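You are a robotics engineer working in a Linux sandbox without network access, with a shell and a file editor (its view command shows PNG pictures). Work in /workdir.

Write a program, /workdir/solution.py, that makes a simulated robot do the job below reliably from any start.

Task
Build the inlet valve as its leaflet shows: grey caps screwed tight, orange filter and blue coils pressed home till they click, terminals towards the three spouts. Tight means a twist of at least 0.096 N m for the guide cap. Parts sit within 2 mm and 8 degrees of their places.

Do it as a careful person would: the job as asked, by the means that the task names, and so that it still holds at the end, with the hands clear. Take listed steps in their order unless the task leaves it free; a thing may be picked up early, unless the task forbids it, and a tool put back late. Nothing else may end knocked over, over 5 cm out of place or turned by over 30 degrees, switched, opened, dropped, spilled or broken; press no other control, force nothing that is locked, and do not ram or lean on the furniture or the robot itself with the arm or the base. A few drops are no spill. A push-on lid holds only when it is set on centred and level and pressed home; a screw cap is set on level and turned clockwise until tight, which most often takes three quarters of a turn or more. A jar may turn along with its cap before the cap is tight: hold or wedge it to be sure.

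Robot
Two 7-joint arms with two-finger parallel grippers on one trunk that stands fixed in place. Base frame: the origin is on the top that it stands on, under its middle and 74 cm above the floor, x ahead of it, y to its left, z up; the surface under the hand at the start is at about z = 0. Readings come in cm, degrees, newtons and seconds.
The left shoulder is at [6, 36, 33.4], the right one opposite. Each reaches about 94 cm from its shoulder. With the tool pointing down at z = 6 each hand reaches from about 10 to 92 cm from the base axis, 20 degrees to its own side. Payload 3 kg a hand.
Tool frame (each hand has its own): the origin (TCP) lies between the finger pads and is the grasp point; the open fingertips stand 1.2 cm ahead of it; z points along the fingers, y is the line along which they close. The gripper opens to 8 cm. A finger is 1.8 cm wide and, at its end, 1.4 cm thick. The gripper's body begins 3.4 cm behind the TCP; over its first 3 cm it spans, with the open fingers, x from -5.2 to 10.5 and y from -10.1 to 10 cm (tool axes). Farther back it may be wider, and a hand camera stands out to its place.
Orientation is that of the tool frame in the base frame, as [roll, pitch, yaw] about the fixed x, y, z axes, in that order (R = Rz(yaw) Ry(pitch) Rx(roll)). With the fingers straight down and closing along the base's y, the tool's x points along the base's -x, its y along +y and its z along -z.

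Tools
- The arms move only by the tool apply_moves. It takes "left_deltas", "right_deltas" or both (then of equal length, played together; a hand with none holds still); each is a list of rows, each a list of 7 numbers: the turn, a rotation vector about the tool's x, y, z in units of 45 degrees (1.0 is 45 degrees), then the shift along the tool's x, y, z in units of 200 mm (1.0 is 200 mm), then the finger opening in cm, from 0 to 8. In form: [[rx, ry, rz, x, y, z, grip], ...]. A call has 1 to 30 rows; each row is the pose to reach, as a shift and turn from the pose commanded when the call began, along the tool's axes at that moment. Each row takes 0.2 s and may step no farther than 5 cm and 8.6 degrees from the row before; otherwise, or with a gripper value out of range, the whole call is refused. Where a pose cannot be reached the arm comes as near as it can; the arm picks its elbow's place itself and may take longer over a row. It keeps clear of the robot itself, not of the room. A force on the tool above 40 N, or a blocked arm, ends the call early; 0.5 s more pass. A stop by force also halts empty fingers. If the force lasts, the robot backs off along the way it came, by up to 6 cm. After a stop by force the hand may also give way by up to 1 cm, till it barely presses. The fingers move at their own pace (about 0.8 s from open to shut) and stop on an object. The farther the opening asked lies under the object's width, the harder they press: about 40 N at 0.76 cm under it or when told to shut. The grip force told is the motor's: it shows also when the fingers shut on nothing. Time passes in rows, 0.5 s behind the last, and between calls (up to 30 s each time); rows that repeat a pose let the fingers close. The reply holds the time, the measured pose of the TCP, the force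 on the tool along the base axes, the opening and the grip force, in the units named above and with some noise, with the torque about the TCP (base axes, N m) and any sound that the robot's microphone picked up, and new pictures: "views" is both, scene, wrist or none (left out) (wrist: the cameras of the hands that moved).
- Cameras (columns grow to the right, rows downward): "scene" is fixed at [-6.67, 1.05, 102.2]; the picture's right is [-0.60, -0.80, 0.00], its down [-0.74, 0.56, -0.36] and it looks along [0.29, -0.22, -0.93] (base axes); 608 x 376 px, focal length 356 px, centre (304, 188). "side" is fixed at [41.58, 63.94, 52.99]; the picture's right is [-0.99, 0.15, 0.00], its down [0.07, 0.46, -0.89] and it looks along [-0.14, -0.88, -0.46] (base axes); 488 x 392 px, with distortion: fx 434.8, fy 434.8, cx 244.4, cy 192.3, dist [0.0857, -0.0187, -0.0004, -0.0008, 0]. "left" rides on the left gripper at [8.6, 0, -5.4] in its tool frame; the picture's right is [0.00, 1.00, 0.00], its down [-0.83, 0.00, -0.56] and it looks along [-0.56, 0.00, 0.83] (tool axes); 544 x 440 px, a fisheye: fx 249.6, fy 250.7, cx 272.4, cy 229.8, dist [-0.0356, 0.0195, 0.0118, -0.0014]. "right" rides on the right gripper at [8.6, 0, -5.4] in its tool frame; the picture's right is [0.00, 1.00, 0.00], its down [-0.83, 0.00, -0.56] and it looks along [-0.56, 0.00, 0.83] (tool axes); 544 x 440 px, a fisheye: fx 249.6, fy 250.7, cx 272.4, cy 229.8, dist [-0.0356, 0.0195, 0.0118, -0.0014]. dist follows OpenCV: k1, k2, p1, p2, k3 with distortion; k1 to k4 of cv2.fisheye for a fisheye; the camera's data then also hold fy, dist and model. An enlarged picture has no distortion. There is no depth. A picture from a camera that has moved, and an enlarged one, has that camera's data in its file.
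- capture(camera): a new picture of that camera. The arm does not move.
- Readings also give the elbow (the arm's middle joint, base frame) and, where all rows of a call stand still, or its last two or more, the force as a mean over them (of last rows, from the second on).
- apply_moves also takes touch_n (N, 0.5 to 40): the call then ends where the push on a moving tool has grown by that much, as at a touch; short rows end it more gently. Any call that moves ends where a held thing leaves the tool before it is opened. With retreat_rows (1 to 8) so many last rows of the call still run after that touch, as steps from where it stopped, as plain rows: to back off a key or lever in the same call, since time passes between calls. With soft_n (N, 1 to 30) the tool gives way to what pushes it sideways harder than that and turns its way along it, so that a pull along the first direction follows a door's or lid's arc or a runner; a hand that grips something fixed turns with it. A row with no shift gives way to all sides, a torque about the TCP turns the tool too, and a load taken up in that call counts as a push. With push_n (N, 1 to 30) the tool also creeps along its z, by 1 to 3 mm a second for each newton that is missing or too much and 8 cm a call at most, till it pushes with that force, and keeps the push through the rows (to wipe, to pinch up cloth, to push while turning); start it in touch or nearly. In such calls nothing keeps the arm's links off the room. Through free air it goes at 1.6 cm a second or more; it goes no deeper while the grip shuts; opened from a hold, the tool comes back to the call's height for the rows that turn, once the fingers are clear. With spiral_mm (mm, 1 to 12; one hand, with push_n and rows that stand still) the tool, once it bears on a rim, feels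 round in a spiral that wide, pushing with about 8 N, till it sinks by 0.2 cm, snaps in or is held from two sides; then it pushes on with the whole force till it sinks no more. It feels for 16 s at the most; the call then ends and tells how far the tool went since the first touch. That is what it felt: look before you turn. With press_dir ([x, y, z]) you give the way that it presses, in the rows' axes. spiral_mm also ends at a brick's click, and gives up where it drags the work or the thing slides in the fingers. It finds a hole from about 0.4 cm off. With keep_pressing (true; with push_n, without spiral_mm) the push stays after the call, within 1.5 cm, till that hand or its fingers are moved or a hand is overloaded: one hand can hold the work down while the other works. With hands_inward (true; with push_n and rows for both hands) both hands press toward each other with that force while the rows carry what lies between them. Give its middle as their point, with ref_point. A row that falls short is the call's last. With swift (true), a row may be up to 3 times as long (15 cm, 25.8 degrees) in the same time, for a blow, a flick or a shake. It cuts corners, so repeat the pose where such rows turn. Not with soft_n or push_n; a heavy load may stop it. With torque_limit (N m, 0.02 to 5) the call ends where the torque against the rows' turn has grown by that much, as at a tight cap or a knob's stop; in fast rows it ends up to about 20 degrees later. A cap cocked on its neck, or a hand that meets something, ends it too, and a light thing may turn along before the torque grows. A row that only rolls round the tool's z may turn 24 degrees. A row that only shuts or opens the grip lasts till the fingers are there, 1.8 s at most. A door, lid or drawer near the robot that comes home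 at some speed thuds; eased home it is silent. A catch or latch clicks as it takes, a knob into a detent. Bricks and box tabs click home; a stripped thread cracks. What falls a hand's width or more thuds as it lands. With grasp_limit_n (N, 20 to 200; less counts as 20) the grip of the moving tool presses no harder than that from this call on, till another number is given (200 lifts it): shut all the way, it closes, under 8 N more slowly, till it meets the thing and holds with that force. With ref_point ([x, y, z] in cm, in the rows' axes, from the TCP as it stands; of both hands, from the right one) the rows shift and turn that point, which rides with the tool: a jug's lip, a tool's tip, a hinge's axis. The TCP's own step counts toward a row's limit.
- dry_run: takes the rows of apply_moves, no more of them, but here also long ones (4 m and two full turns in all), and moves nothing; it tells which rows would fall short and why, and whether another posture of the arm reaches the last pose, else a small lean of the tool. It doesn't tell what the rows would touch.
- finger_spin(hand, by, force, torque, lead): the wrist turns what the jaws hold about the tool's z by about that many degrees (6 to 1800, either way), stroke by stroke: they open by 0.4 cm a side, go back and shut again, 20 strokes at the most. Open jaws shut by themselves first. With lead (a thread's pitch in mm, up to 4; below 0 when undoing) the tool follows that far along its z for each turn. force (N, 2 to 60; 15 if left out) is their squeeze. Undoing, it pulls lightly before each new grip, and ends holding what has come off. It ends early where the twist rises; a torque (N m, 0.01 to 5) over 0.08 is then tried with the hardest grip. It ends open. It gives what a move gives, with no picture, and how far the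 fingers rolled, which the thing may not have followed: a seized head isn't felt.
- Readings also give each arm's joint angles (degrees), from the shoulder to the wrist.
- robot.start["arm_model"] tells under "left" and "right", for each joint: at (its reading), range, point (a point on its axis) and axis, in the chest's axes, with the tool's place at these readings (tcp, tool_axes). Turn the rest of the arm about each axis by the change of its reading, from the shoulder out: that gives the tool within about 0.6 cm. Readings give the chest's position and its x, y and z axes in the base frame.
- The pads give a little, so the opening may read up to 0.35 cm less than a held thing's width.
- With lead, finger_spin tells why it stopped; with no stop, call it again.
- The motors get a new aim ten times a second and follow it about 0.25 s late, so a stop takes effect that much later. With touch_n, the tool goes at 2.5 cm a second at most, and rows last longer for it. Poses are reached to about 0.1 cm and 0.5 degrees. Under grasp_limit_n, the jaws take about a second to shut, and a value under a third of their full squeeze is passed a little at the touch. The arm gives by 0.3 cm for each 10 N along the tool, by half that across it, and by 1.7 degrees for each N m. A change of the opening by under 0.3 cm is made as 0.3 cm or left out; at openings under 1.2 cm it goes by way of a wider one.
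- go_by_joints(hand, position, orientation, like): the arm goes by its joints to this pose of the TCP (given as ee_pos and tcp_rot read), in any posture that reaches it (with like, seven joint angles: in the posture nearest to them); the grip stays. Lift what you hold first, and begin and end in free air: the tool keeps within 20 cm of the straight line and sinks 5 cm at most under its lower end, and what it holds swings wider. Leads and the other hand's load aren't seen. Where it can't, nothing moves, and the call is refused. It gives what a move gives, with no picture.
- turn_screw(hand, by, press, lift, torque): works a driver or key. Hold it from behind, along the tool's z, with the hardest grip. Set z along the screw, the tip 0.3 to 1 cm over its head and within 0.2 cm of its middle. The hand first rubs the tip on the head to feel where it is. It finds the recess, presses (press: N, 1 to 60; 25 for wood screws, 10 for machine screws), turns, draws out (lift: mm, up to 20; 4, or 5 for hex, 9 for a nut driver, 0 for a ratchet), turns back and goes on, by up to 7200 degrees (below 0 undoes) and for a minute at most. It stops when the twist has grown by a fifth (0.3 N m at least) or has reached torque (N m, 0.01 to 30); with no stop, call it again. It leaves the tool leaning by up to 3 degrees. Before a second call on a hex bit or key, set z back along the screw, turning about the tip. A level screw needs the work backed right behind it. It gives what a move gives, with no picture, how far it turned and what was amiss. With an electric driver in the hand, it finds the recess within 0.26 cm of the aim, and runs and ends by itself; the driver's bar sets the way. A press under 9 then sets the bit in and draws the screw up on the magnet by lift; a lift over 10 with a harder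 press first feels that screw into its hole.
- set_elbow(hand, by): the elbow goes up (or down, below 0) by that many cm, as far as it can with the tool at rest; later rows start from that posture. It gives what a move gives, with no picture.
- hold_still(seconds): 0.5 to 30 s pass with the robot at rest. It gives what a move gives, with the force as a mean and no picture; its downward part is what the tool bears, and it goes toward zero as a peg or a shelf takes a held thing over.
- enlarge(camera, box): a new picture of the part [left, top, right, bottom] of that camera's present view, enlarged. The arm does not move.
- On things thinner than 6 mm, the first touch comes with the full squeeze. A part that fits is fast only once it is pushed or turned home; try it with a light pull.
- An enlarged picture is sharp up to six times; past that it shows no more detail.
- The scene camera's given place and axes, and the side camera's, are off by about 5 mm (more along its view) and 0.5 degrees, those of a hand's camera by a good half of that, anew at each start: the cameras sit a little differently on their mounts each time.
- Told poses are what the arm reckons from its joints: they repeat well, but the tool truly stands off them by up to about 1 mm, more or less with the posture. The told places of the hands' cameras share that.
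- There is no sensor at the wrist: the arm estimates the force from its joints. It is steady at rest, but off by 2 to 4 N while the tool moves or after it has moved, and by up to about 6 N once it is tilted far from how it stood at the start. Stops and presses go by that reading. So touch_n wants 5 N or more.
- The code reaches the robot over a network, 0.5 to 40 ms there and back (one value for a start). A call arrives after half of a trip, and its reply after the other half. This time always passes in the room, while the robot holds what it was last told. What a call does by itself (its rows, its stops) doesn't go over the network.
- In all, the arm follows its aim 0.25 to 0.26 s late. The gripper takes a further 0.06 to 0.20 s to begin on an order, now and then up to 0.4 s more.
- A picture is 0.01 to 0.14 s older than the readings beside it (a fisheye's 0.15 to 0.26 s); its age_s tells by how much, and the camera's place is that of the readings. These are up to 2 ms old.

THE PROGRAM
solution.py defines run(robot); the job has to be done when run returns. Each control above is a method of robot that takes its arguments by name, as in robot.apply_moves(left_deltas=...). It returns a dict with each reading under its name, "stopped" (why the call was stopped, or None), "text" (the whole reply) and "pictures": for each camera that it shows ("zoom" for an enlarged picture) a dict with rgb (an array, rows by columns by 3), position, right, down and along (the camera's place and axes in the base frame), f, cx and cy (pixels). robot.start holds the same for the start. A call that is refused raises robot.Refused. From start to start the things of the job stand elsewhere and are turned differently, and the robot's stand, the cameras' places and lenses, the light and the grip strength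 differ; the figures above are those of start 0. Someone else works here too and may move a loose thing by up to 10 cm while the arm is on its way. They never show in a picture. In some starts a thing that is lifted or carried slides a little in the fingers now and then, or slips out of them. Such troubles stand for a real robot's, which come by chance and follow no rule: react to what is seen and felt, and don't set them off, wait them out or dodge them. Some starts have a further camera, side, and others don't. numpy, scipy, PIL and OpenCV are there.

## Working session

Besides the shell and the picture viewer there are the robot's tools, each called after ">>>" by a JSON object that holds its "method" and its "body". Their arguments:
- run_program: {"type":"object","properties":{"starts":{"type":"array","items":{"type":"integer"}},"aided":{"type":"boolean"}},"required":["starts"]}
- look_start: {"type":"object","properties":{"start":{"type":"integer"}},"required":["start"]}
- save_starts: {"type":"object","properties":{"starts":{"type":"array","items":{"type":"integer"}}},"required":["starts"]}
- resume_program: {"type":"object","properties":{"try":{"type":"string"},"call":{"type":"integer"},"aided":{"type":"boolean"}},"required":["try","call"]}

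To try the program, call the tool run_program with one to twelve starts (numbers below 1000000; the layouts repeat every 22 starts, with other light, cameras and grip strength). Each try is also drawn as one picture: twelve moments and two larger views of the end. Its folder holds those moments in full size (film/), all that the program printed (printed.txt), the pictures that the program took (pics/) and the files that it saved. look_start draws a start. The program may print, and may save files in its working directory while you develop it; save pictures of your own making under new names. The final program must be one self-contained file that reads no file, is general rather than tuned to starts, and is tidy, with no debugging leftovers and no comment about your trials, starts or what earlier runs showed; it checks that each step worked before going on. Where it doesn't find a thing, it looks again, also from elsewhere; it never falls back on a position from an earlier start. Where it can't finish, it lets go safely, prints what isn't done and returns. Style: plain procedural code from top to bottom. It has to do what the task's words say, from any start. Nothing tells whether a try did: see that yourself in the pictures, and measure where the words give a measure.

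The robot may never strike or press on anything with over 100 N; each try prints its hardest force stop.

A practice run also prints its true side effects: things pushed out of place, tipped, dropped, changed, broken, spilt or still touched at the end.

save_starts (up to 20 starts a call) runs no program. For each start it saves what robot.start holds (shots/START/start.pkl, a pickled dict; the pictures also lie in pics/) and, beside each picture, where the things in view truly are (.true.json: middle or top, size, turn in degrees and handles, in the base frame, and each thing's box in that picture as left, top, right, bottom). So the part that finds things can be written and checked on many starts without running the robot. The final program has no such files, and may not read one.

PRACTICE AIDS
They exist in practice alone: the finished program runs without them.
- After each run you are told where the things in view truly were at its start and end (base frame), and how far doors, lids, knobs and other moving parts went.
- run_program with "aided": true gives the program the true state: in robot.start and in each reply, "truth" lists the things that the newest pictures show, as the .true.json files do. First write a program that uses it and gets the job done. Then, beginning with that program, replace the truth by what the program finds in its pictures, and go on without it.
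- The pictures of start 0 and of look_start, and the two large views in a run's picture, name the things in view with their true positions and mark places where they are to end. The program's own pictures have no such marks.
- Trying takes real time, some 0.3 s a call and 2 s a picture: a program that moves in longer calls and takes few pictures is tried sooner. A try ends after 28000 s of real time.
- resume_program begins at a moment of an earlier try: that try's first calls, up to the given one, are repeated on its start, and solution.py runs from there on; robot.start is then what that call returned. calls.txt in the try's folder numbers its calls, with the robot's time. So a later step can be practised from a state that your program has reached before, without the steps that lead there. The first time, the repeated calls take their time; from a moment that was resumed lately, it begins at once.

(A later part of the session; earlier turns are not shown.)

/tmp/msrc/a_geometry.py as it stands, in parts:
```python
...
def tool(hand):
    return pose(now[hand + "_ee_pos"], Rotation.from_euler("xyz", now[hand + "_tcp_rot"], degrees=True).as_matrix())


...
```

>>> {"method": "run_program", "body": {"starts": [4,8,11,12,14,15,18,19,20,21,0,3], "aided": true}}

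```text
start 4: the program ran to its end; ended at 988 s after 504 calls; force stops 3, the hardest at 40 N; side effects: none; picture: runs/038_start4/film.png
truly, at the start (base frame, cm): valve diaphragm middle [33.5, -40.9, 0.7], turned -89.0 degrees; valve plunger middle [25.3, -1.0, 1.9], turned 90.0 degrees; valve diaphragm middle [15.8, -11.5, 0.7], turned -115.0 degrees; valve plunger middle [29.5, -1.0, 1.9], turned 90.0 degrees; valve diaphragm middle [48.9, 2.0, 0.7], turned -12.0 degrees; valve plunger middle [33.7, -1.0, 1.9], turned 90.0 degrees; guide cap middle [21.4, -28.8, 1.3], turned -32.0 degrees; valve coil middle [39.3, -50.7, 1.4], turned 80.0 degrees; guide cap middle [22.4, -51.7, 1.3], turned 78.0 degrees; valve coil middle [43.4, -25.5, 1.4], turned 21.0 degrees; guide cap middle [41.1, -13.7, 1.3], turned 148.0 degrees; valve coil middle [22.6, -38.9, 1.4], turned -25.0 degrees; inlet filter middle [44.2, 6.1, 1.4], turned -8.0 degrees; valve leaflet middle [60.8, -23.4, 13.3], turned -95.0 degrees; blue plug middle [32.4, 11.8, 3.1], turned 90.0 degrees; brown plug middle [28.6, 11.8, 3.1], turned 90.0 degrees
truly, at the end (base frame, cm): valve diaphragm middle [31.0, -28.6, 3.8], turned -44.0 degrees; valve plunger middle [31.0, -23.4, 5.2], turned 0.0 degrees; valve diaphragm middle [31.0, -18.3, 3.8], turned -68.0 degrees; valve plunger middle [30.9, -18.3, 5.2], turned 92.0 degrees; valve diaphragm middle [31.0, -23.5, 3.8], turned -13.0 degrees; valve plunger middle [33.6, -1.7, 1.5], turned -179.0 degrees; guide cap middle [21.4, -28.8, 1.3], turned -32.0 degrees; valve coil middle [39.3, -50.7, 1.4], turned 80.0 degrees; guide cap middle [22.4, -51.7, 1.3], turned 78.0 degrees; valve coil middle [43.4, -25.5, 1.4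], turned 21.0 degrees; guide cap middle [41.1, -13.7, 1.3], turned 148.0 degrees; valve coil middle [43.1, -4.0, 1.4], turned -119.0 degrees; inlet filter middle [36.6, -23.5, 4.5], turned -87.0 degrees
the left hand was stopped: the held thing left the tool
the left arm was stopped: the held thing left the tool
the left hand was stopped in row 3 (left hand): the force on the tool passed its limit at 
the left hand was stopped in row 3 (left hand): the force on the tool passed its limit at 
the left hand was stopped in row 3 (left hand): the force on the tool passed its limit at 
the left hand was stopped in row 4 (left hand): the force on the tool changed by as much a
Not done: plunger, cap, cap, cap, coil, coil, coil

start 8: the program ran to its end; ended at 1401 s after 780 calls; force stops 0; side effects: none; picture: runs/038_start8/film.png
truly, at the start (base frame, cm): valve diaphragm middle [39.8, -14.4, 0.7], turned -177.0 degrees; valve plunger middle [25.3, -21.0, 1.9], turned 90.0 degrees; valve diaphragm middle [19.4, -27.3, 0.7], turned 86.0 degrees; valve plunger middle [29.5, -21.0, 1.9], turned 90.0 degrees; valve diaphragm middle [23.2, -32.0, 0.7], turned -47.0 degrees; valve plunger middle [33.7, -21.0, 1.9], turned 90.0 degrees; guide cap middle [15.8, -56.9, 1.3], turned 56.0 degrees; valve coil middle [18.2, -44.0, 1.4], turned -90.0 degrees; guide cap middle [24.5, -52.0, 1.8], turned 34.0 degrees; valve coil middle [45.6, -42.6, 1.4], turned 138.0 degrees; guide cap middle [42.4, -35.1, 1.3], turned -27.0 degrees; valve coil middle [45.0, -52.4, 1.4], turned 171.0 degrees; inlet filter middle [40.7, -18.8, 1.4], turned -107.0 degrees; valve leaflet middle [61.4, -41.6, 13.3], turned -85.0 degrees; blue plug middle [32.4, -8.2,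 3.1], turned 90.0 degrees; brown plug middle [28.6, -8.2, 3.1], turned 90.0 degrees
truly, at the end (base frame, cm): valve diaphragm middle [31.0, -48.7, 3.8], turned -172.0 degrees; valve plunger middle [31.0, -38.2, 5.2], turned -14.0 degrees; valve diaphragm middle [31.0, -43.5, 3.8], turned 113.0 degrees; valve plunger middle [44.0, -37.6, 0.4], turned -166.0 degrees; valve diaphragm middle [31.0, -38.3, 3.8], turned 165.0 degrees; valve plunger middle [30.9, -43.5, 5.2], turned -88.0 degrees; guide cap middle [15.8, -56.9, 1.3], turned 56.0 degrees; valve coil middle [33.1, -64.0, 1.4], turned -30.0 degrees; guide cap middle [24.5, -52.0, 1.8], turned 34.0 degrees; valve coil middle [45.6, -42.6, 1.4], turned 138.0 degrees; guide cap middle [19.2, -65.4, 1.3], turned -171.0 degrees; valve coil middle [45.1, -60.0, 1.4], turned 150.0 degrees; inlet filter middle [36.6, -43.5, 4.5], turned -89.0 degrees
the right arm was stopped: the held thing left the tool
the right arm was stopped: the held thing left the tool
the right hand was stopped: the held thing left the tool
the right arm was stopped: the held thing left the tool
a plunger is no longer where it was
the right hand was stopped: the held thing left the tool
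a cap is no longer where it was
there is no way to take a plunger
Not done: plunger, cap, cap, cap, coil, coil, coil

start 11: the program ran to its end; ended at 1402 s after 735 calls; force stops 1, the hardest at 40 N; side effects: none; picture: runs/038_start11/film.png
truly, at the start (base frame, cm): valve diaphragm middle [39.6, -4.9, 0.7], turned 25.0 degrees; valve plunger middle [25.3, -1.0, 1.9], turned 90.0 degrees; valve diaphragm middle [23.5, -39.1, 0.7], turned 75.0 degrees; valve plunger middle [29.5, -1.0, 1.9], turned 90.0 degrees; valve diaphragm middle [18.8, -7.2, 0.7], turned -125.0 degrees; valve plunger middle [33.7, -1.0, 1.9], turned 90.0 degrees; guide cap middle [28.4, -49.0, 1.3], turned 163.0 degrees; valve coil middle [17.8, -33.9, 1.4], turned 120.0 degrees; guide cap middle [43.9, -19.8, 1.3], turned -99.0 degrees; valve coil middle [18.5, -25.7, 1.4], turned -133.0 degrees; guide cap middle [53.0, -45.5, 1.3], turned 153.0 degrees; valve coil middle [42.4, -40.8, 1.4], turned 119.0 degrees; inlet filter middle [46.9, -27.0, 1.4], turned -120.0 degrees; valve leaflet middle [60.4, -17.7, 13.3], turned -91.0 degrees; blue plug middle [32.4, 11.8, 3.1], turned 90.0 degrees; brown plug middle [28.6, 11.8, 3.1], turned 90.0 degrees
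truly, at the end (base frame, cm): valve diaphragm middle [31.0, -18.3, 3.8], turned 25.0 degrees; valve plunger middle [31.0, -28.6, 5.2], turned 0.0 degrees; valve diaphragm middle [31.0, -28.7, 3.8], turned -132.0 degrees; valve plunger middle [31.1, -18.3, 5.2], turned -4.0 degrees; valve diaphragm middle [31.0, -23.5, 3.8], turned -124.0 degrees; valve plunger middle [31.0, -23.5, 5.2], turned 17.0 degrees; guide cap middle [28.4, -49.0, 1.3], turned 163.0 degrees; valve coil middle [16.5, -35.3, 1.4], turned 98.0 degrees; guide cap middle [31.0, -23.5, 5.3], turned -34.0 degrees; valve coil middle [33.0, -8.1, 1.4], turned -60.0 degrees; guide cap middle [52.7, -41.9, 1.3], turned 41.0 degrees; valve coil middle [42.4, -40.8, 1.4], turned 119.0 degrees; inlet filter middle [36.6, -23.5, 4.5], turned 90.0 degrees
the left hand was stopped in row 2 (left hand): the held thing left the tool; the commande
the left hand was stopped: the held thing left the tool
a filter is no longer where it was
the fingers did not close on the diaphragm
the left arm was stopped: the held thing left the tool
a diaphragm is no longer where it was
the left hand was stopped: the held thing left the tool
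the right hand was stopped in row 2 (right hand): the force on the tool changed by as much
a cap is no longer where it was
Not done: cap, cap, coil, coil, coil

start 12: the program ran to its end; ended at 962 s after 543 calls; force stops 1, the hardest at 40 N; side effects: none; picture: runs/038_start12/film.png
truly, at the start (base frame, cm): valve diaphragm middle [15.9, 5.6, 0.7], turned -128.0 degrees; valve plunger middle [25.3, -1.0, 1.9], turned 90.0 degrees; valve diaphragm middle [15.9, -24.4, 0.7], turned -75.0 degrees; valve plunger middle [29.5, -1.0, 1.9], turned 90.0 degrees; valve diaphragm middle [29.3, -10.4, 0.7], turned -93.0 degrees; valve plunger middle [33.7, -1.0, 1.9], turned 90.0 degrees; guide cap middle [41.2, -19.3, 1.3], turned -132.0 degrees; valve coil middle [23.7, -46.6, 1.4], turned 140.0 degrees; guide cap middle [20.1, -13.2, 1.3], turned -149.0 degrees; valve coil middle [42.0, -43.3, 1.4], turned -82.0 degrees; guide cap middle [42.9, -27.0, 1.3], turned 109.0 degrees; valve coil middle [45.4, -52.2, 1.4], turned 66.0 degrees; inlet filter middle [22.0, -19.6, 1.4], turned -18.0 degrees; valve leaflet middle [60.2, -24.6, 13.3], turned -96.0 degrees; blue plug middle [32.4, 11.8, 3.1], turned 90.0 degrees; brown plug middle [28.6, 11.8, 3.1], turned 90.0 degrees
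truly, at the end (base frame, cm): valve diaphragm middle [31.0, -18.3, 3.8], turned 157.0 degrees; valve plunger middle [31.0, -28.7, 5.2], turned 1.0 degrees; valve diaphragm middle [31.0, -28.7, 3.8], turned -69.0 degrees; valve plunger middle [31.0, -23.5, 5.2], turned 107.0 degrees; valve diaphragm middle [31.0, -23.5, 3.8], turned -86.0 degrees; valve plunger middle [31.0, -18.4, 5.2], turned -156.0 degrees; guide cap middle [41.2, -19.3, 1.3], turned -132.0 degrees; valve coil middle [23.7, -46.6, 1.4], turned 140.0 degrees; guide cap middle [31.0, -23.5, 5.3], turned -58.0 degrees; valve coil middle [42.0, -43.3, 1.4], turned -82.0 degrees; guide cap middle [42.9, -27.0, 1.3], turned 109.0 degrees; valve coil middle [45.4, -52.2, 1.4], turned 66.0 degrees; inlet filter middle [36.6, -23.5, 4.5], turned -89.0 degrees
the left hand was stopped: the held thing left the tool
the left hand was stopped: the held thing left the tool
the fingers did not close on the diaphragm
a diaphragm is no longer where it was
the left arm was stopped: the held thing left the tool
the plunger does not go in
the plunger does not go in
Not done: cap, cap, coil, coil, coil

start 14: the program ran to its end; ended at 1349 s after 770 calls; force stops 0; side effects: none; picture: runs/038_start14/film.png
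truly, at the start (base frame, cm): valve diaphragm middle [43.3, -26.1, 0.7], turned -122.0 degrees; valve plunger middle [25.3, -1.0, 1.9], turned 90.0 degrees; valve diaphragm middle [22.3, -17.2, 0.7], turned -125.0 degrees; valve plunger middle [29.5, -1.0, 1.9], turned 90.0 degrees; valve diaphragm middle [24.0, -30.8, 0.7], turned 24.0 degrees; valve plunger middle [33.7, -1.0, 1.9], turned 90.0 degrees; guide cap middle [41.4, -50.4, 1.3], turned -57.0 degrees; valve coil middle [19.3, -55.0, 1.4], turned -115.0 degrees; guide cap middle [46.1, -41.4, 1.3], turned -73.0 degrees; valve coil middle [16.6, -25.8, 1.4], turned 56.0 degrees; guide cap middle [34.8, -40.1, 1.3], turned 130.0 degrees; valve coil middle [27.9, -48.9, 1.4], turned -14.0 degrees; inlet filter middle [16.2, -4.2, 1.4], turned -79.0 degrees; valve leaflet middle [61.5, -26.4, 13.3], turned -89.0 degrees; blue plug middle [32.4, 11.8, 3.1], turned 90.0 degrees; brown plug middle [28.6, 11.8, 3.1], turned 90.0 degrees
truly, at the end (base frame, cm): valve diaphragm middle [31.0, -23.5, 3.8], turned -73.0 degrees; valve plunger middle [31.0, -23.5, 5.2], turned 85.0 degrees; valve diaphragm middle [31.0, -18.3, 3.8], turned -124.0 degrees; valve plunger middle [17.1, -10.0, 0.3], turned 120.0 degrees; valve diaphragm middle [31.0, -28.7, 3.8], turned -134.0 degrees; valve plunger middle [31.0, -18.2, 5.2], turned 64.0 degrees; guide cap middle [41.4, -50.4, 1.3], turned -57.0 degrees; valve coil middle [27.6, -8.1, 1.4], turned -117.0 degrees; guide cap middle [45.2, -27.6, 1.3], turned -71.0 degrees; valve coil middle [43.0, -6.1, 1.4], turned -120.0 degrees; guide cap middle [34.8, -40.1, 1.3], turned 130.0 degrees; valve coil middle [43.0, 4.1, 1.4], turned 180.0 degrees; inlet filter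 middle [36.6, -23.5, 4.5], turned -91.0 degrees
the fingers did not close on the coil
the right hand does not get to where it should
the right hand does not get to where it should
the right hand does not get to where it should
the right hand does not get to where it should
the left hand was stopped: the held thing left the tool
the plunger does not go in
the plunger does not go in
the left hand was stopped: the held thing left the tool
a plunger is no longer where it was
Not done: plunger, cap, cap, cap, coil, coil, coil

start 15: the program ran to its end; ended at 1262 s after 801 calls; force stops 0; side effects: none; picture: runs/038_start15/film.png
truly, at the start (base frame, cm): valve diaphragm middle [43.8, -24.2, 0.7], turned 123.0 degrees; valve plunger middle [25.3, -21.0, 1.9], turned 90.0 degrees; valve diaphragm middle [20.2, -14.0, 0.7], turned -165.0 degrees; valve plunger middle [29.5, -21.0, 1.9], turned 90.0 degrees; valve diaphragm middle [35.8, -26.1, 0.7], turned 50.0 degrees; valve plunger middle [33.7, -21.0, 1.9], turned 90.0 degrees; guide cap middle [14.1, -51.4, 1.3], turned 147.0 degrees; valve coil middle [43.3, -45.8, 1.4], turned -163.0 degrees; guide cap middle [43.4, -58.9, 1.3], turned -112.0 degrees; valve coil middle [23.4, -70.1, 1.4], turned 44.0 degrees; guide cap middle [19.9, -37.0, 1.3], turned 122.0 degrees; valve coil middle [43.5, -33.2, 1.4], turned -16.0 degrees; inlet filter middle [20.8, -26.2, 1.4], turned 94.0 degrees; valve leaflet middle [60.7, -52.6, 13.3], turned -98.0 degrees; blue plug middle [32.4, -8.2, 3.1], turned 90.0 degrees; brown plug middle [28.6, -8.2, 3.1], turned 90.0 degrees
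truly, at the end (base frame, cm): valve diaphragm middle [31.0, -48.7, 3.8], turned 126.0 degrees; valve plunger middle [26.5, -21.0, 1.5], turned -90.0 degrees; valve diaphragm middle [31.0, -38.3, 3.8], turned 30.0 degrees; valve plunger middle [31.0, -43.5, 5.2], turned -75.0 degrees; valve diaphragm middle [31.0, -43.5, 3.8], turned -176.0 degrees; valve plunger middle [31.0, -38.3, 5.2], turned 46.0 degrees; guide cap middle [14.1, -51.4, 1.3], turned 147.0 degrees; valve coil middle [43.3, -45.8, 1.4], turned -163.0 degrees; guide cap middle [43.4, -58.9, 1.3], turned -112.0 degrees; valve coil middle [23.4, -70.1, 1.4], turned 44.0 degrees; guide cap middle [32.6, -63.4, 1.3], turned -159.0 degrees; valve coil middle [43.5, -33.2, 1.4], turned -16.0 degrees; inlet filter middle [36.6, -43.5, 4.5], turned 90.0 degrees
the right arm was stopped: the held thing left the tool
the right hand was stopped: the held thing left the tool
the diaphragm has left the fingers
the right arm was stopped: the held thing left the tool
the right arm was stopped: the held thing left the tool
there is no way to take a plunger
Not done: plunger, cap, cap, cap, coil, coil, coil

start 18: the program ran to its end; ended at 940 s after 581 calls; force stops 1, the hardest at 40 N; side effects: none; picture: runs/038_start18/film.png
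truly, at the start (base frame, cm): valve diaphragm middle [18.5, -19.6, 0.7], turned 133.0 degrees; valve plunger middle [25.3, -1.0, 1.9], turned 90.0 degrees; valve diaphragm middle [42.6, 2.6, 0.7], turned 123.0 degrees; valve plunger middle [29.5, -1.0, 1.9], turned 90.0 degrees; valve diaphragm middle [26.4, -9.7, 0.7], turned -122.0 degrees; valve plunger middle [33.7, -1.0, 1.9], turned 90.0 degrees; guide cap middle [25.0, -45.1, 1.3], turned -76.0 degrees; valve coil middle [20.5, -27.3, 1.4], turned -42.0 degrees; guide cap middle [39.7, -51.7, 1.3], turned -10.0 degrees; valve coil middle [35.9, -43.7, 1.4], turned 2.0 degrees; guide cap middle [44.4, -44.2, 1.3], turned -57.0 degrees; valve coil middle [23.9, -53.0, 1.4], turned 178.0 degrees; inlet filter middle [51.6, 0.7, 1.4], turned 173.0 degrees; valve leaflet middle [61.3, -24.2, 13.3], turned -86.0 degrees; blue plug middle [32.4, 11.8, 3.1], turned 90.0 degrees; brown plug middle [28.6, 11.8, 3.1], turned 90.0 degrees
truly, at the end (base frame, cm): valve diaphragm middle [31.0, -28.7, 3.8], turned 45.0 degrees; valve plunger middle [31.0, -18.3, 5.2], turned 95.0 degrees; valve diaphragm middle [31.0, -18.3, 3.8], turned 126.0 degrees; valve plunger middle [31.0, -23.5, 5.2], turned 90.0 degrees; valve diaphragm middle [31.0, -23.5, 3.8], turned -138.0 degrees; valve plunger middle [31.0, -28.7, 5.2], turned 0.0 degrees; guide cap middle [25.0, -45.1, 1.3], turned -76.0 degrees; valve coil middle [43.0, -6.0, 1.4], turned 60.0 degrees; guide cap middle [39.7, -51.7, 1.3], turned -10.0 degrees; valve coil middle [35.9, -43.7, 1.4], turned 2.0 degrees; guide cap middle [31.0, -23.5, 5.3], turned -159.0 degrees; valve coil middle [23.9, -53.0, 1.4], turned 178.0 degrees; inlet filter middle [36.6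, -23.5, 4.5], turned -90.0 degrees
the left hand was stopped in row 1 (left hand): the held thing left the tool; the commande
the left arm was stopped (left hand): the held thing left the tool; the commanded pose is 
a filter is no longer where it was
the left hand was stopped: the held thing left the tool
Not done: cap, cap, coil, coil, coil

start 19: the program ran to its end; ended at 1235 s after 654 calls; force stops 0; side effects: none; picture: runs/038_start19/film.png
truly, at the start (base frame, cm): valve diaphragm middle [43.1, -6.4, 0.7], turned -88.0 degrees; valve plunger middle [25.3, -1.0, 1.9], turned 90.0 degrees; valve diaphragm middle [16.0, -4.2, 0.7], turned 109.0 degrees; valve plunger middle [29.5, -1.0, 1.9], turned 90.0 degrees; valve diaphragm middle [42.4, 6.3, 0.7], turned -63.0 degrees; valve plunger middle [33.7, -1.0, 1.9], turned 90.0 degrees; guide cap middle [34.6, -56.8, 1.3], turned -133.0 degrees; valve coil middle [27.7, -44.4, 1.4], turned 26.0 degrees; guide cap middle [18.8, -28.9, 1.3], turned 139.0 degrees; valve coil middle [46.3, -25.1, 1.4], turned 121.0 degrees; guide cap middle [36.3, -4.6, 1.3], turned 72.0 degrees; valve coil middle [22.5, -52.4, 1.4], turned -57.0 degrees; inlet filter middle [17.5, -14.0, 1.4], turned -130.0 degrees; valve leaflet middle [61.3, -22.9, 13.3], turned -88.0 degrees; blue plug middle [32.4, 11.8, 3.1], turned 90.0 degrees; brown plug middle [28.6, 11.8, 3.1], turned 90.0 degrees
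truly, at the end (base frame, cm): valve diaphragm middle [31.0, -23.4, 3.8], turned -91.0 degrees; valve plunger middle [25.3, -1.0, 1.9], turned 90.0 degrees; valve diaphragm middle [31.0, -28.7, 3.8], turned 168.0 degrees; valve plunger middle [29.5, -1.0, 1.9], turned 90.0 degrees; valve diaphragm middle [31.0, -18.3, 3.8], turned -91.0 degrees; valve plunger middle [33.7, -1.0, 1.9], turned 90.0 degrees; guide cap middle [20.9, -9.2, 1.3], turned -73.0 degrees; valve coil middle [27.7, -44.4, 1.4], turned 26.0 degrees; guide cap middle [18.8, -28.9, 1.3], turned 139.0 degrees; valve coil middle [45.9, -23.5, 1.4], turned 112.0 degrees; guide cap middle [36.3, -4.6, 1.3], turned 72.0 degrees; valve coil middle [29.2, -8.4, 1.4], turned 151.0 degrees; inlet filter middle [36.6, -23.5, 4.5], turned -91.0 degrees
the fingers did not close on the coil
the left hand was stopped: the held thing left the tool
there is no way to take a plunger
the fingers did not close on the plunger
Not done: plunger, plunger, plunger, cap, cap, cap, coil, coil, coil

start 20: the program ran to its end; ended at 1159 s after 489 calls; force stops 0; side effects: none; picture: runs/038_start20/film.png
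truly, at the start (base frame, cm): valve diaphragm middle [15.6, 5.8, 0.7], turned 71.0 degrees; valve plunger middle [25.3, -1.0, 1.9], turned 90.0 degrees; valve diaphragm middle [33.2, -6.5, 0.7], turned -19.0 degrees; valve plunger middle [29.5, -1.0, 1.9], turned 90.0 degrees; valve diaphragm middle [21.9, -17.6, 0.7], turned -137.0 degrees; valve plunger middle [33.7, -1.0, 1.9], turned 90.0 degrees; guide cap middle [42.6, -25.3, 1.3], turned -10.0 degrees; valve coil middle [42.0, -43.6, 1.4], turned -77.0 degrees; guide cap middle [34.9, -54.6, 1.3], turned 50.0 degrees; valve coil middle [16.0, -24.7, 1.4], turned 67.0 degrees; guide cap middle [19.2, -47.7, 1.3], turned 93.0 degrees; valve coil middle [28.1, -42.6, 1.4], turned -59.0 degrees; inlet filter middle [43.9, -5.4, 1.4], turned 60.0 degrees; valve leaflet middle [59.2, -32.6, 13.3], turned -97.0 degrees; blue plug middle [32.4, 11.8, 3.1], turned 90.0 degrees; brown plug middle [28.6, 11.8, 3.1], turned 90.0 degrees
truly, at the end (base frame, cm): valve diaphragm middle [31.0, -18.3, 3.8], turned 163.0 degrees; valve plunger middle [25.3, -1.0, 1.9], turned 90.0 degrees; valve diaphragm middle [49.6, -23.2, 1.1], turned -154.0 degrees; valve plunger middle [29.5, -1.0, 1.9], turned 90.0 degrees; valve diaphragm middle [31.0, -23.5, 3.8], turned -63.0 degrees; valve plunger middle [33.7, -1.0, 1.9], turned 90.0 degrees; guide cap middle [19.1, -10.0, 1.3], turned 49.0 degrees; valve coil middle [42.0, -43.6, 1.4], turned -77.0 degrees; guide cap middle [34.9, -54.6, 1.3], turned 50.0 degrees; valve coil middle [52.9, 0.1, 1.4], turned 175.0 degrees; guide cap middle [43.1, 3.9, 1.3], turned -15.0 degrees; valve coil middle [28.1, -42.6, 1.4], turned -59.0 degrees; inlet filter middle [36.6, -23.5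, 4.5], turned 89.0 degrees
the fingers did not close on the filter
a filter is no longer where it was
the left hand was stopped: the held thing left the tool
there is no way to take a diaphragm
the fingers did not close on the diaphragm
the fingers did not close on the diaphragm
the fingers did not close on the diaphragm
the fingers did not close on the diaphragm
the fingers did not close on the diaphragm
the fingers did not close on the diaphragm
the fingers did not close on the diaphragm
the fingers did not close on the diaphragm
the fingers did not close on the diaphragm
the fingers did not close on the diaphragm
the fingers did not close on the diaphragm
Not done: diaphragm, plunger, plunger, plunger, cap, cap, cap, coil, coil, coil

start 21: the program ran to its end; ended at 1266 s after 515 calls; force stops 0; side effects: none; picture: runs/038_start21/film.png
truly, at the start (base frame, cm): valve diaphragm middle [39.6, 13.0, 0.7], turned -30.0 degrees; valve plunger middle [20.3, 4.0, 1.9], turned 90.0 degrees; valve diaphragm middle [20.9, -3.4, 0.7], turned -137.0 degrees; valve plunger middle [24.5, 4.0, 1.9], turned 90.0 degrees; valve diaphragm middle [12.5, -16.1, 0.7], turned -17.0 degrees; valve plunger middle [28.7, 4.0, 1.9], turned 90.0 degrees; guide cap middle [39.0, -9.1, 1.3], turned 79.0 degrees; valve coil middle [26.1, -33.5, 1.4], turned 5.0 degrees; guide cap middle [21.0, -41.6, 1.3], turned -112.0 degrees; valve coil middle [29.2, -40.8, 1.4], turned 144.0 degrees; guide cap middle [39.5, -18.5, 1.3], turned -103.0 degrees; valve coil middle [20.3, -34.4, 1.4], turned 103.0 degrees; inlet filter middle [39.7, -27.2, 1.4], turned -109.0 degrees; valve leaflet middle [54.6, -22.2, 13.3], turned -89.0 degrees; blue plug middle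 [27.4, 16.8, 3.1], turned 90.0 degrees
truly, at the end (base frame, cm): valve diaphragm middle [39.6, 13.0, 0.7], turned -30.0 degrees; valve plunger middle [20.3, 4.0, 1.9], turned 90.0 degrees; valve diaphragm middle [23.7, -17.0, 2.2], turned -135.0 degrees; valve plunger middle [24.5, 4.0, 1.9], turned 90.0 degrees; valve diaphragm middle [12.5, -16.1, 0.7], turned -17.0 degrees; valve plunger middle [28.7, 4.0, 1.9], turned 90.0 degrees; guide cap middle [39.0, -9.1, 1.3], turned 79.0 degrees; valve coil middle [35.1, 7.6, 1.4], turned -146.0 degrees; guide cap middle [14.8, -41.0, 1.3], turned 27.0 degrees; valve coil middle [29.2, -40.8, 1.4], turned 144.0 degrees; guide cap middle [39.5, -18.5, 1.3], turned -103.0 degrees; valve coil middle [36.9, -0.2, 1.4], turned -90.0 degrees; inlet filter middle [31.6, -18.5, 4.5], turned -90.0 degrees
the fingers did not close on the cap
a cap is no longer where it was
the fingers did not close on the filter
a filter is no longer where it was
the left hand was stopped: the held thing left the tool
the left hand was stopped in row 2 (left hand): the force on the tool changed by as much a
the left hand was stopped in row 2 (left hand): the force on the tool changed by as much a
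the left hand was stopped in row 1 (left hand): the force on the tool changed by as much a
the left hand was stopped in row 2 (left hand): the force on the tool changed by as much a
the left hand was stopped in row 1 (left hand): the force on the tool changed by as much a
the left hand was stopped in row 1 (left hand): the force on the tool changed by as much a
the left hand was stopped in row 2 (left hand): the force on the tool changed by as much a
the left hand was stopped in row 2 (left hand): the force on the tool changed by as much a
the left hand was stopped in row 2 (left hand): the force on the tool changed by as much a
the left hand was stopped in row 2 (left hand): the force on the tool changed by as much a
the left hand was stopped in row 2 (left hand): the force on the tool changed by as much a
the left hand was stopped in row 1 (left hand): the force on the tool changed by as much a
the left hand was stopped in row 2 (left hand): the force on the tool changed by as much a
the left hand was stopped in row 2 (left hand): the force on the tool changed by as much a
the left hand was stopped in row 2 (left hand): the force on the tool changed by as much a
the left hand was stopped in row 2 (left hand): the force on the tool changed by as much a
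the left hand was stopped in row 2 (left hand): the force on the tool changed by as much a
Not done: diaphragm, diaphragm, diaphragm, plunger, plunger, plunger, cap, cap, cap, coil,

start 0: the program ran to its end; ended at 928 s after 544 calls; force stops 0; side effects: none; picture: runs/038_start0/film.png
truly, at the start (base frame, cm): valve diaphragm middle [20.8, 10.5, 0.7], turned 129.0 degrees; valve plunger middle [20.3, 4.0, 1.9], turned 90.0 degrees; valve diaphragm middle [14.2, -17.5, 0.7], turned -150.0 degrees; valve plunger middle [24.5, 4.0, 1.9], turned 90.0 degrees; valve diaphragm middle [21.3, -3.0, 0.7], turned -49.0 degrees; valve plunger middle [28.7, 4.0, 1.9], turned 90.0 degrees; guide cap middle [36.0, -17.1, 1.3], turned 77.0 degrees; valve coil middle [38.2, -33.8, 1.4], turned -114.0 degrees; guide cap middle [29.8, -36.8, 1.3], turned -108.0 degrees; valve coil middle [12.3, -25.2, 1.4], turned -136.0 degrees; guide cap middle [36.9, -27.1, 1.3], turned 175.0 degrees; valve coil middle [27.6, -47.3, 1.4], turned -175.0 degrees; inlet filter middle [31.6, 13.0, 1.4], turned -97.0 degrees; valve leaflet middle [56.2, -19.1, 13.3], turned -85.0 degrees; blue plug middle [27.4, 16.8, 3.1], turned 90.0 degrees; brown plug middle [23.6, 16.8, 3.1], turned 90.0 degrees
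truly, at the end (base frame, cm): valve diaphragm middle [26.0, -23.7, 3.8], turned -39.0 degrees; valve plunger middle [26.0, -23.7, 5.2], turned 77.0 degrees; valve diaphragm middle [26.0, -13.3, 3.8], turned -76.0 degrees; valve plunger middle [26.0, -13.3, 5.2], turned 91.0 degrees; valve diaphragm middle [26.0, -18.5, 3.8], turned 52.0 degrees; valve plunger middle [26.0, -18.5, 5.2], turned 90.0 degrees; guide cap middle [36.0, -17.1, 1.3], turned 77.0 degrees; valve coil middle [38.2, -33.8, 1.4], turned -114.0 degrees; guide cap middle [26.0, -18.5, 5.3], turned -102.0 degrees; valve coil middle [37.4, -0.6, 1.4], turned 135.0 degrees; guide cap middle [36.8, -27.1, 1.3], turned -169.0 degrees; valve coil middle [27.6, -47.3, 1.4], turned -175.0 degrees; inlet filter middle [31.6, -18.5, 4.5], turned 90.0 degrees
the left arm was stopped (left hand): the held thing left the tool; the commanded pose is 
the left hand was stopped: the held thing left the tool
the left hand was stopped: the held thing left the tool
Not done: cap, cap, coil, coil, coil

start 3: the program ran to its end; ended at 777 s after 376 calls; force stops 0; side effects: none; picture: runs/038_start3/film.png
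truly, at the start (base frame, cm): valve diaphragm middle [15.9, -17.7, 0.7], turned -50.0 degrees; valve plunger middle [25.3, -11.0, 1.9], turned 90.0 degrees; valve diaphragm middle [41.3, -10.4, 0.7], turned -78.0 degrees; valve plunger middle [29.5, -11.0, 1.9], turned 90.0 degrees; valve diaphragm middle [18.7, -32.9, 0.7], turned -56.0 degrees; valve plunger middle [33.7, -11.0, 1.9], turned 90.0 degrees; guide cap middle [47.4, -61.8, 1.3], turned 16.0 degrees; valve coil middle [44.5, -38.7, 1.4], turned 76.0 degrees; guide cap middle [43.4, -27.9, 1.3], turned 124.0 degrees; valve coil middle [25.6, -57.2, 1.4], turned -63.0 degrees; guide cap middle [17.5, -42.9, 1.3], turned -83.0 degrees; valve coil middle [44.0, -52.3, 1.4], turned -7.0 degrees; inlet filter middle [41.3, -16.5, 1.4], turned 71.0 degrees; valve leaflet middle [61.1, -32.5, 13.3], turned -95.0 degrees; blue plug middle [32.4, 1.8, 3.1], turned 90.0 degrees; brown plug middle [28.6, 1.8, 3.1], turned 90.0 degrees
truly, at the end (base frame, cm): valve diaphragm middle [31.0, -28.3, 3.8], turned 56.0 degrees; valve plunger middle [25.3, -11.0, 1.9], turned 90.0 degrees; valve diaphragm middle [31.0, -33.5, 3.8], turned 128.0 degrees; valve plunger middle [29.5, -11.0, 1.9], turned 90.0 degrees; valve diaphragm middle [28.8, -24.0, 1.9], turned -62.0 degrees; valve plunger middle [33.7, -11.0, 1.9], turned 90.0 degrees; guide cap middle [47.4, -61.8, 1.3], turned 16.0 degrees; valve coil middle [44.5, -38.7, 1.4], turned 76.0 degrees; guide cap middle [43.4, -27.9, 1.3], turned 124.0 degrees; valve coil middle [25.6, -57.2, 1.4], turned -63.0 degrees; guide cap middle [17.5, -42.9, 1.3], turned -83.0 degrees; valve coil middle [44.0, -52.3, 1.4], turned -7.0 degrees; inlet filter middle [36.6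, -33.5, 4.5], turned -90.0 degrees
the left hand was stopped: the held thing left the tool
the left hand was stopped: the held thing left the tool
there is no way to take a diaphragm
the fingers did not close on the diaphragm
the left hand was stopped in row 2 (left hand): the held thing left the tool; the commande
there is no way to take a diaphragm
there is no way to take a diaphragm
Not done: diaphragm, plunger, plunger, plunger, cap, cap, cap, coil, coil, coil
```

```bash
cd /workdir; cat > ev2.sh <<'EOF'
#!/bin/sh
# ev2.sh run start [from-pattern] : troubles and recoveries only, compact
grep -E "^(TAKE|SLIP|EXAM|CAND|PUT|INSERT|!!|END| fit\[[0-9]+\] look_at )|Traceback|Error" /workdir/runs/$1_start$2/log.txt | sed -E 's/ +/ /g; s/\[ /[/g; s/ \]/]/g; s/\(0, 0\)/-/g; s/False/F/g; s/True/T/g; s/ moved.*TRUE/ TRUE/; s/ way [0-9] h[0-9]+//; s/diaphragm/dia/g; s/plunger/plu/g; s/look_at //; s/ real [0-9]+$//; s/([0-9]\.[0-9])[0-9]+\]/\1]/g; s/, / /g; s/tilt /t/g;s/the held thing left the tool.*/slip/' | grep -v -E "^CAND\[[0-9]+\] [a-z]+ 0 " | cut -c1-${3:-135}
EOF
chmod +x ev2.sh; for s in 4 8 11 12 14 15 18 19 20 21 0 3; do tail -1 runs/038_start$s/log.txt | cut -c1-230; done
```

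```text
END 988s real 2938 cpu 526 rss 240 {'command': 3, 'draw_map': 3, 'route': 1, 'search': 64, 'fit': 44, 'take_stock': 71, 'plan_fetch': 378, 'plan_fitting': 2, 'plan_direct': 19, 'plan_put_down': 4}
END 1401s real 3155 cpu 480 rss 271 {'command': 4, 'draw_map': 8, 'route': 5, 'search': 96, 'fit': 150, 'take_stock': 82, 'plan_fetch': 113, 'plan_fitting': 19, 'plan_direct': 46, 'plan_put_down': 44}
END 1402s real 2957 cpu 431 rss 270 {'command': 4, 'draw_map': 7, 'route': 3, 'search': 80, 'fit': 62, 'take_stock': 73, 'plan_fetch': 205, 'plan_fitting': 2, 'plan_direct': 23, 'plan_put_down': 34}
END 962s real 1957 cpu 156 rss 245 {'command': 3, 'draw_map': 5, 'route': 1, 'search': 65, 'fit': 28, 'take_stock': 71, 'plan_fetch': 26, 'plan_fitting': 2, 'plan_direct': 11, 'plan_put_down': 6}
END 1349s real 2987 cpu 417 rss 264 {'command': 4, 'draw_map': 6, 'route': 4, 'search': 86, 'fit': 110, 'take_stock': 74, 'plan_fetch': 140, 'plan_fitting': 3, 'plan_direct': 16, 'plan_put_down': 40}
END 1262s real 3018 cpu 450 rss 270 {'command': 5, 'draw_map': 8, 'route': 4, 'search': 103, 'fit': 113, 'take_stock': 79, 'plan_fetch': 135, 'plan_put_down': 12, 'plan_fitting': 18, 'plan_direct': 30}
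END 940s real 1895 cpu 193 rss 256 {'command': 3, 'draw_map': 5, 'route': 2, 'search': 69, 'fit': 37, 'take_stock': 70, 'plan_fetch': 40, 'plan_fitting': 2, 'plan_direct': 12, 'plan_put_down': 21}
END 1235s real 3067 cpu 633 rss 267 {'command': 4, 'draw_map': 7, 'route': 4, 'search': 101, 'fit': 112, 'take_stock': 79, 'plan_fetch': 344, 'plan_direct': 12, 'plan_fitting': 1, 'plan_put_down': 24}
END 1159s real 2942 cpu 570 rss 269 {'command': 3, 'draw_map': 4, 'route': 2, 'search': 60, 'fit': 41, 'take_stock': 64, 'plan_fetch': 396, 'plan_fitting': 1, 'plan_direct': 48, 'plan_put_down': 11}
END 1266s real 2978 cpu 584 rss 257 {'command': 3, 'draw_map': 4, 'route': 2, 'search': 49, 'fit': 31, 'take_stock': 55, 'plan_fetch': 413, 'plan_fitting': 1, 'plan_direct': 67, 'plan_put_down': 6}
END 928s real 2031 cpu 213 rss 254 {'command': 3, 'draw_map': 4, 'route': 2, 'search': 60, 'fit': 44, 'take_stock': 64, 'plan_fetch': 63, 'plan_direct': 12, 'plan_fitting': 5, 'plan_put_down': 13}
END 777s real 3062 cpu 802 rss 279 {'command': 2, 'draw_map': 6, 'route': 2, 'search': 76, 'fit': 99, 'take_stock': 82, 'plan_fetch': 580, 'plan_fitting': 3, 'plan_direct': 14, 'plan_put_down': 6}
```

```bash
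cd /workdir; ./ev2.sh 038 4 | head -70
```

```text
TAKE coil left at [22.41 -38.81 1.4] hold 0 -30 (- - F) lean 15 fits F cost 10.5 open 6.2 #76
 fit[15] coil share 0.79 at [22.56 -38.9 1.4] t0.0 TRUE [22.6 -38.9 1.4] t0 yaw -25.0
PUT coil at [43. -4. 0.] lean 15 t0 cost 4.7 goal z 2.48 #102
TAKE filter left at [44.06 6.2 1.4] hold 1 0 (- - F) lean -0 fits T cost 2.5 open 3.1 #113
 fit[18] filter share 0.87 at [44.13 6.14 1.4] t0.0 TRUE [44.2 6.1 1.4] t0 yaw -8.0
INSERT ('filter' 5.6 0.0) #126
TAKE dia left at [48.77 2.12 0.6] hold 0 0 (- - F) lean -0 fits T cost 1.8 open 2.8 #143
 fit[23] dia share 0.89 at [48.96 2.08 0.6] t0.0 TRUE [48.9 2.0 0.7] t0 yaw -12.0
INSERT ('dia' 0.0 0.0) #155
TAKE dia left at [15.68 -11.31 0.6] hold 0 0 (- - F) lean -0 fits T cost 2.9 open 2.8 #169
 fit[28] dia share 0.92 at [15.83 -11.4 0.6] t0.0 TRUE [15.8 -11.5 0.7] t0 yaw -115.0
INSERT ('dia' 0.0 5.2) #182
TAKE dia left at [33.38 -40.74 0.6] hold 0 0 (- - F) lean 10 fits F cost 6.9 open 2.8 #197
 fit[33] dia share 0.93 at [33.57 -40.85 0.6] t0.0 TRUE [33.5 -40.9 0.7] t0 yaw -89.0
PUT dia at [19. -10. 0.] lean 10 t0 cost 4.5 goal z 1.87 #210
TAKE dia left at [19. -10.01 0.6] hold 0 0 (- - F) lean -0 fits T cost 1.8 open 2.8 #220
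 fit[36] dia share 0.93 at [18.91 -9.97 0.6] t0.0 TRUE [18.9 -10.0 0.7] t0 yaw -117.0
SLIP dia [18.97 -9.95 0.6]
!! the left hand was stopped: slip
INSERT ('dia' 0.0 -5.2) #233
TAKE plu left at [33.52 -0.89 1.9] hold 0 0 (- - F) lean -0 fits T cost 1.1 open 2.3 #248
 fit[40] plu share 0.91 at [33.61 -0.93 1.9] t0.0 TRUE [33.7 -1.0 1.9] t0 yaw 90.0
 fit[41] plu share 0.91 at [33.61 -0.93 1.9] t0.0 TRUE [33.7 -1.0 1.9] t0 yaw 90.0
INSERT ('plu' 0.0 0.0) #261
SLIP plu [33.66 -0.88 13.0]
!! the left arm was stopped: slip
EXAM[0] plu n1 share 0.18 at [33.44 -0.55 1.8] t8 T TRUE [33.6 -1.7 1.5] t90 yaw -179.0 0s
CAND[1] plu 5 0.81[41.6 -5.6] 0.78[41.6 -5.6] 0.73[33.4 -1.9] 0.70[33.3 -2.] 0.48[59.1 25.8] [[33.6 -1.7 1.5]]
EXAM[2] plu n33 share 0.56 at [41.15 -4.33 2.6] t99 T TRUE [33.6 -1.7 1.5] t90 yaw -179.0 7s
EXAM[3] plu n34 share 0.52 at [41.17 -4.34 2.5] t98 T TRUE [33.6 -1.7 1.5] t90 yaw -179.0 7s
EXAM[4] plu n14 share 0.69 at [33.7 -1.7 1.3] t90 T TRUE [33.6 -1.7 1.5] t90 yaw -179.0 3s
TAKE plu left at [25.12 -0.89 1.9] hold 0 0 (- - F) lean -0 fits T cost 1.4 open 2.3 #299
 fit[43] plu share 0.88 at [25.24 -0.96 1.9] t0.0 TRUE [25.3 -1.0 1.9] t0 yaw 90.0
 fit[44] plu share 0.87 at [25.24 -0.96 1.9] t0.0 TRUE [25.3 -1.0 1.9] t0 yaw 90.0
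INSERT ('plu' 0.0 0.0) #311
TAKE plu left at [29.32 -0.89 1.9] hold 0 0 (- - F) lean -0 fits T cost 1.7 open 2.3 #329
 fit[50] plu share 0.88 at [29.39 -0.98 1.9] t0.0 TRUE [29.5 -1.0 1.9] t0 yaw 90.0
 fit[51] plu share 0.87 at [29.39 -0.98 1.9] t0.0 TRUE [29.5 -1.0 1.9] t0 yaw 90.0
INSERT ('plu' 0.0 5.2) #342
TAKE plu left at [33.7 -1.7 1.3] hold 0 0 (- - T) lean -0 fits F cost 16.1 open 1.7 #357
 fit[57] plu share 0.71 at [33.64 -1.74 1.3] t90.0 TRUE [33.6 -1.7 1.5] t90 yaw -179.0
 fit[58] plu share 0.68 at [33.64 -1.76 1.2] t89.2 TRUE [33.6 -1.7 1.5] t90 yaw -179.0
!! the left hand was stopped in row 3 (left hand): the force on the tool passed its limit at 40 N (the readings are from after the stop
TAKE plu left at [33.64 -1.76 1.2] hold 0 0 (- - T) lean -0 fits F cost 16.7 open 1.7 #370
 fit[59] plu share 0.58 at [33.67 -1.51 1.2] t89.2 TRUE [33.6 -1.7 1.5] t90 yaw -179.0
 fit[60] plu share 0.57 at [33.65 -1.47 1.2] t88.3 TRUE [33.6 -1.7 1.5] t90 yaw -179.0
!! the left hand was stopped in row 3 (left hand): the force on the tool passed its limit at 40 N (the readings are from after the stop
TAKE plu left at [33.65 -1.47 1.2] hold 0 0 (- - T) lean -0 fits F cost 15.8 open 1.3 #380
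 fit[61] plu share 0.62 at [33.68 -1.46 1.2] t88.3 TRUE [33.6 -1.7 1.5] t90 yaw -179.0
 fit[62] plu share 0.64 at [33.64 -1.45 1.2] t87.6 TRUE [33.6 -1.7 1.5] t90 yaw -179.0
!! the left hand was stopped in row 3 (left hand): the force on the tool passed its limit at 40 N (the readings are from after the stop
TAKE plu left at [33.64 -1.45 1.2] hold 0 0 (- - T) lean -0 fits F cost 17.2 open 1.7 #390
 fit[63] plu share 0.66 at [33.57 -1.82 1.2] t87.6 TRUE [33.6 -1.7 1.5] t90 yaw -179.0
 fit[64] plu share 0.66 at [33.57 -1.83 1.1] t87.9 TRUE [33.6 -1.7 1.5] t90 yaw -179.0
TAKE plu left at [33.57 -1.83 1.1] hold 0 0 ((1 0) - T) lean 20 fits F cost 11.7 open 1.7 #394
 fit[65] plu share 0.46 at [33.7 -1.78 1.1] t87.9 TRUE [33.6 -1.7 1.5] t90 yaw -179.0
 fit[66] plu share 0.43 at [33.65 -1.76 1.1] t87.2 TRUE [33.6 -1.7 1.5] t90 yaw -179.0
!! the left hand was stopped in row 4 (left hand): the force on the tool changed by as much as was asked; the commanded pose now lies o
TAKE plu left at [33.65 -1.76 1.1] hold 0 0 ((1 0) - T) lean 20 fits F cost 11.2 open 1.7 #404
 fit[67] plu share 0.66 at [33.65 -1.28 1.1] t87.2 TRUE [33.6 -1.7 1.5] t90 yaw -179.0
 fit[68] plu share 0.70 at [33.65 -1.23 1.1] t89.0 TRUE [33.6 -1.7 1.5] t90 yaw -179.0
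TAKE coil left at [43.1 -3.96 1.4] hold 0 0 (- - F) lean -0 fits F cost 0.6 open 4.8 #408
 fit[69] coil share 0.90 at [42.89 -3.9 1.4] t0.0 TRUE [42.9 -3.9 1.4] t0 yaw 120.0
PUT coil at [43. -4. 0.] lean 0 t0 cost 3.7 goal z 2.51 #423
TAKE coil left at [43.07 -3.98 1.4] hold 0 0 (- - F) lean -0 fits F cost 0.0 open 4.8 #434
 fit[72] coil share 0.81 at [42.96 -3.86 1.4] t0.0 TRUE [43.0 -3.9 1.4] t0 yaw -120.0
PUT coil at [43. -4. 0.] lean 0 t0 cost 2.8 goal z 2.50 #447
TAKE coil left at [43.07 -4. 1.4] hold 0 0 (- - F) lean -0 fits F cost 0.0 open 4.8 #457
 fit[75] coil share 0.80 at [43.11 -3.99 1.4] t0.0 TRUE [43.2 -4.0 1.4] t0 yaw -119.0
PUT coil at [43. -4. 0.] lean -0 t0 cost 2.8 goal z 2.52 #470
```

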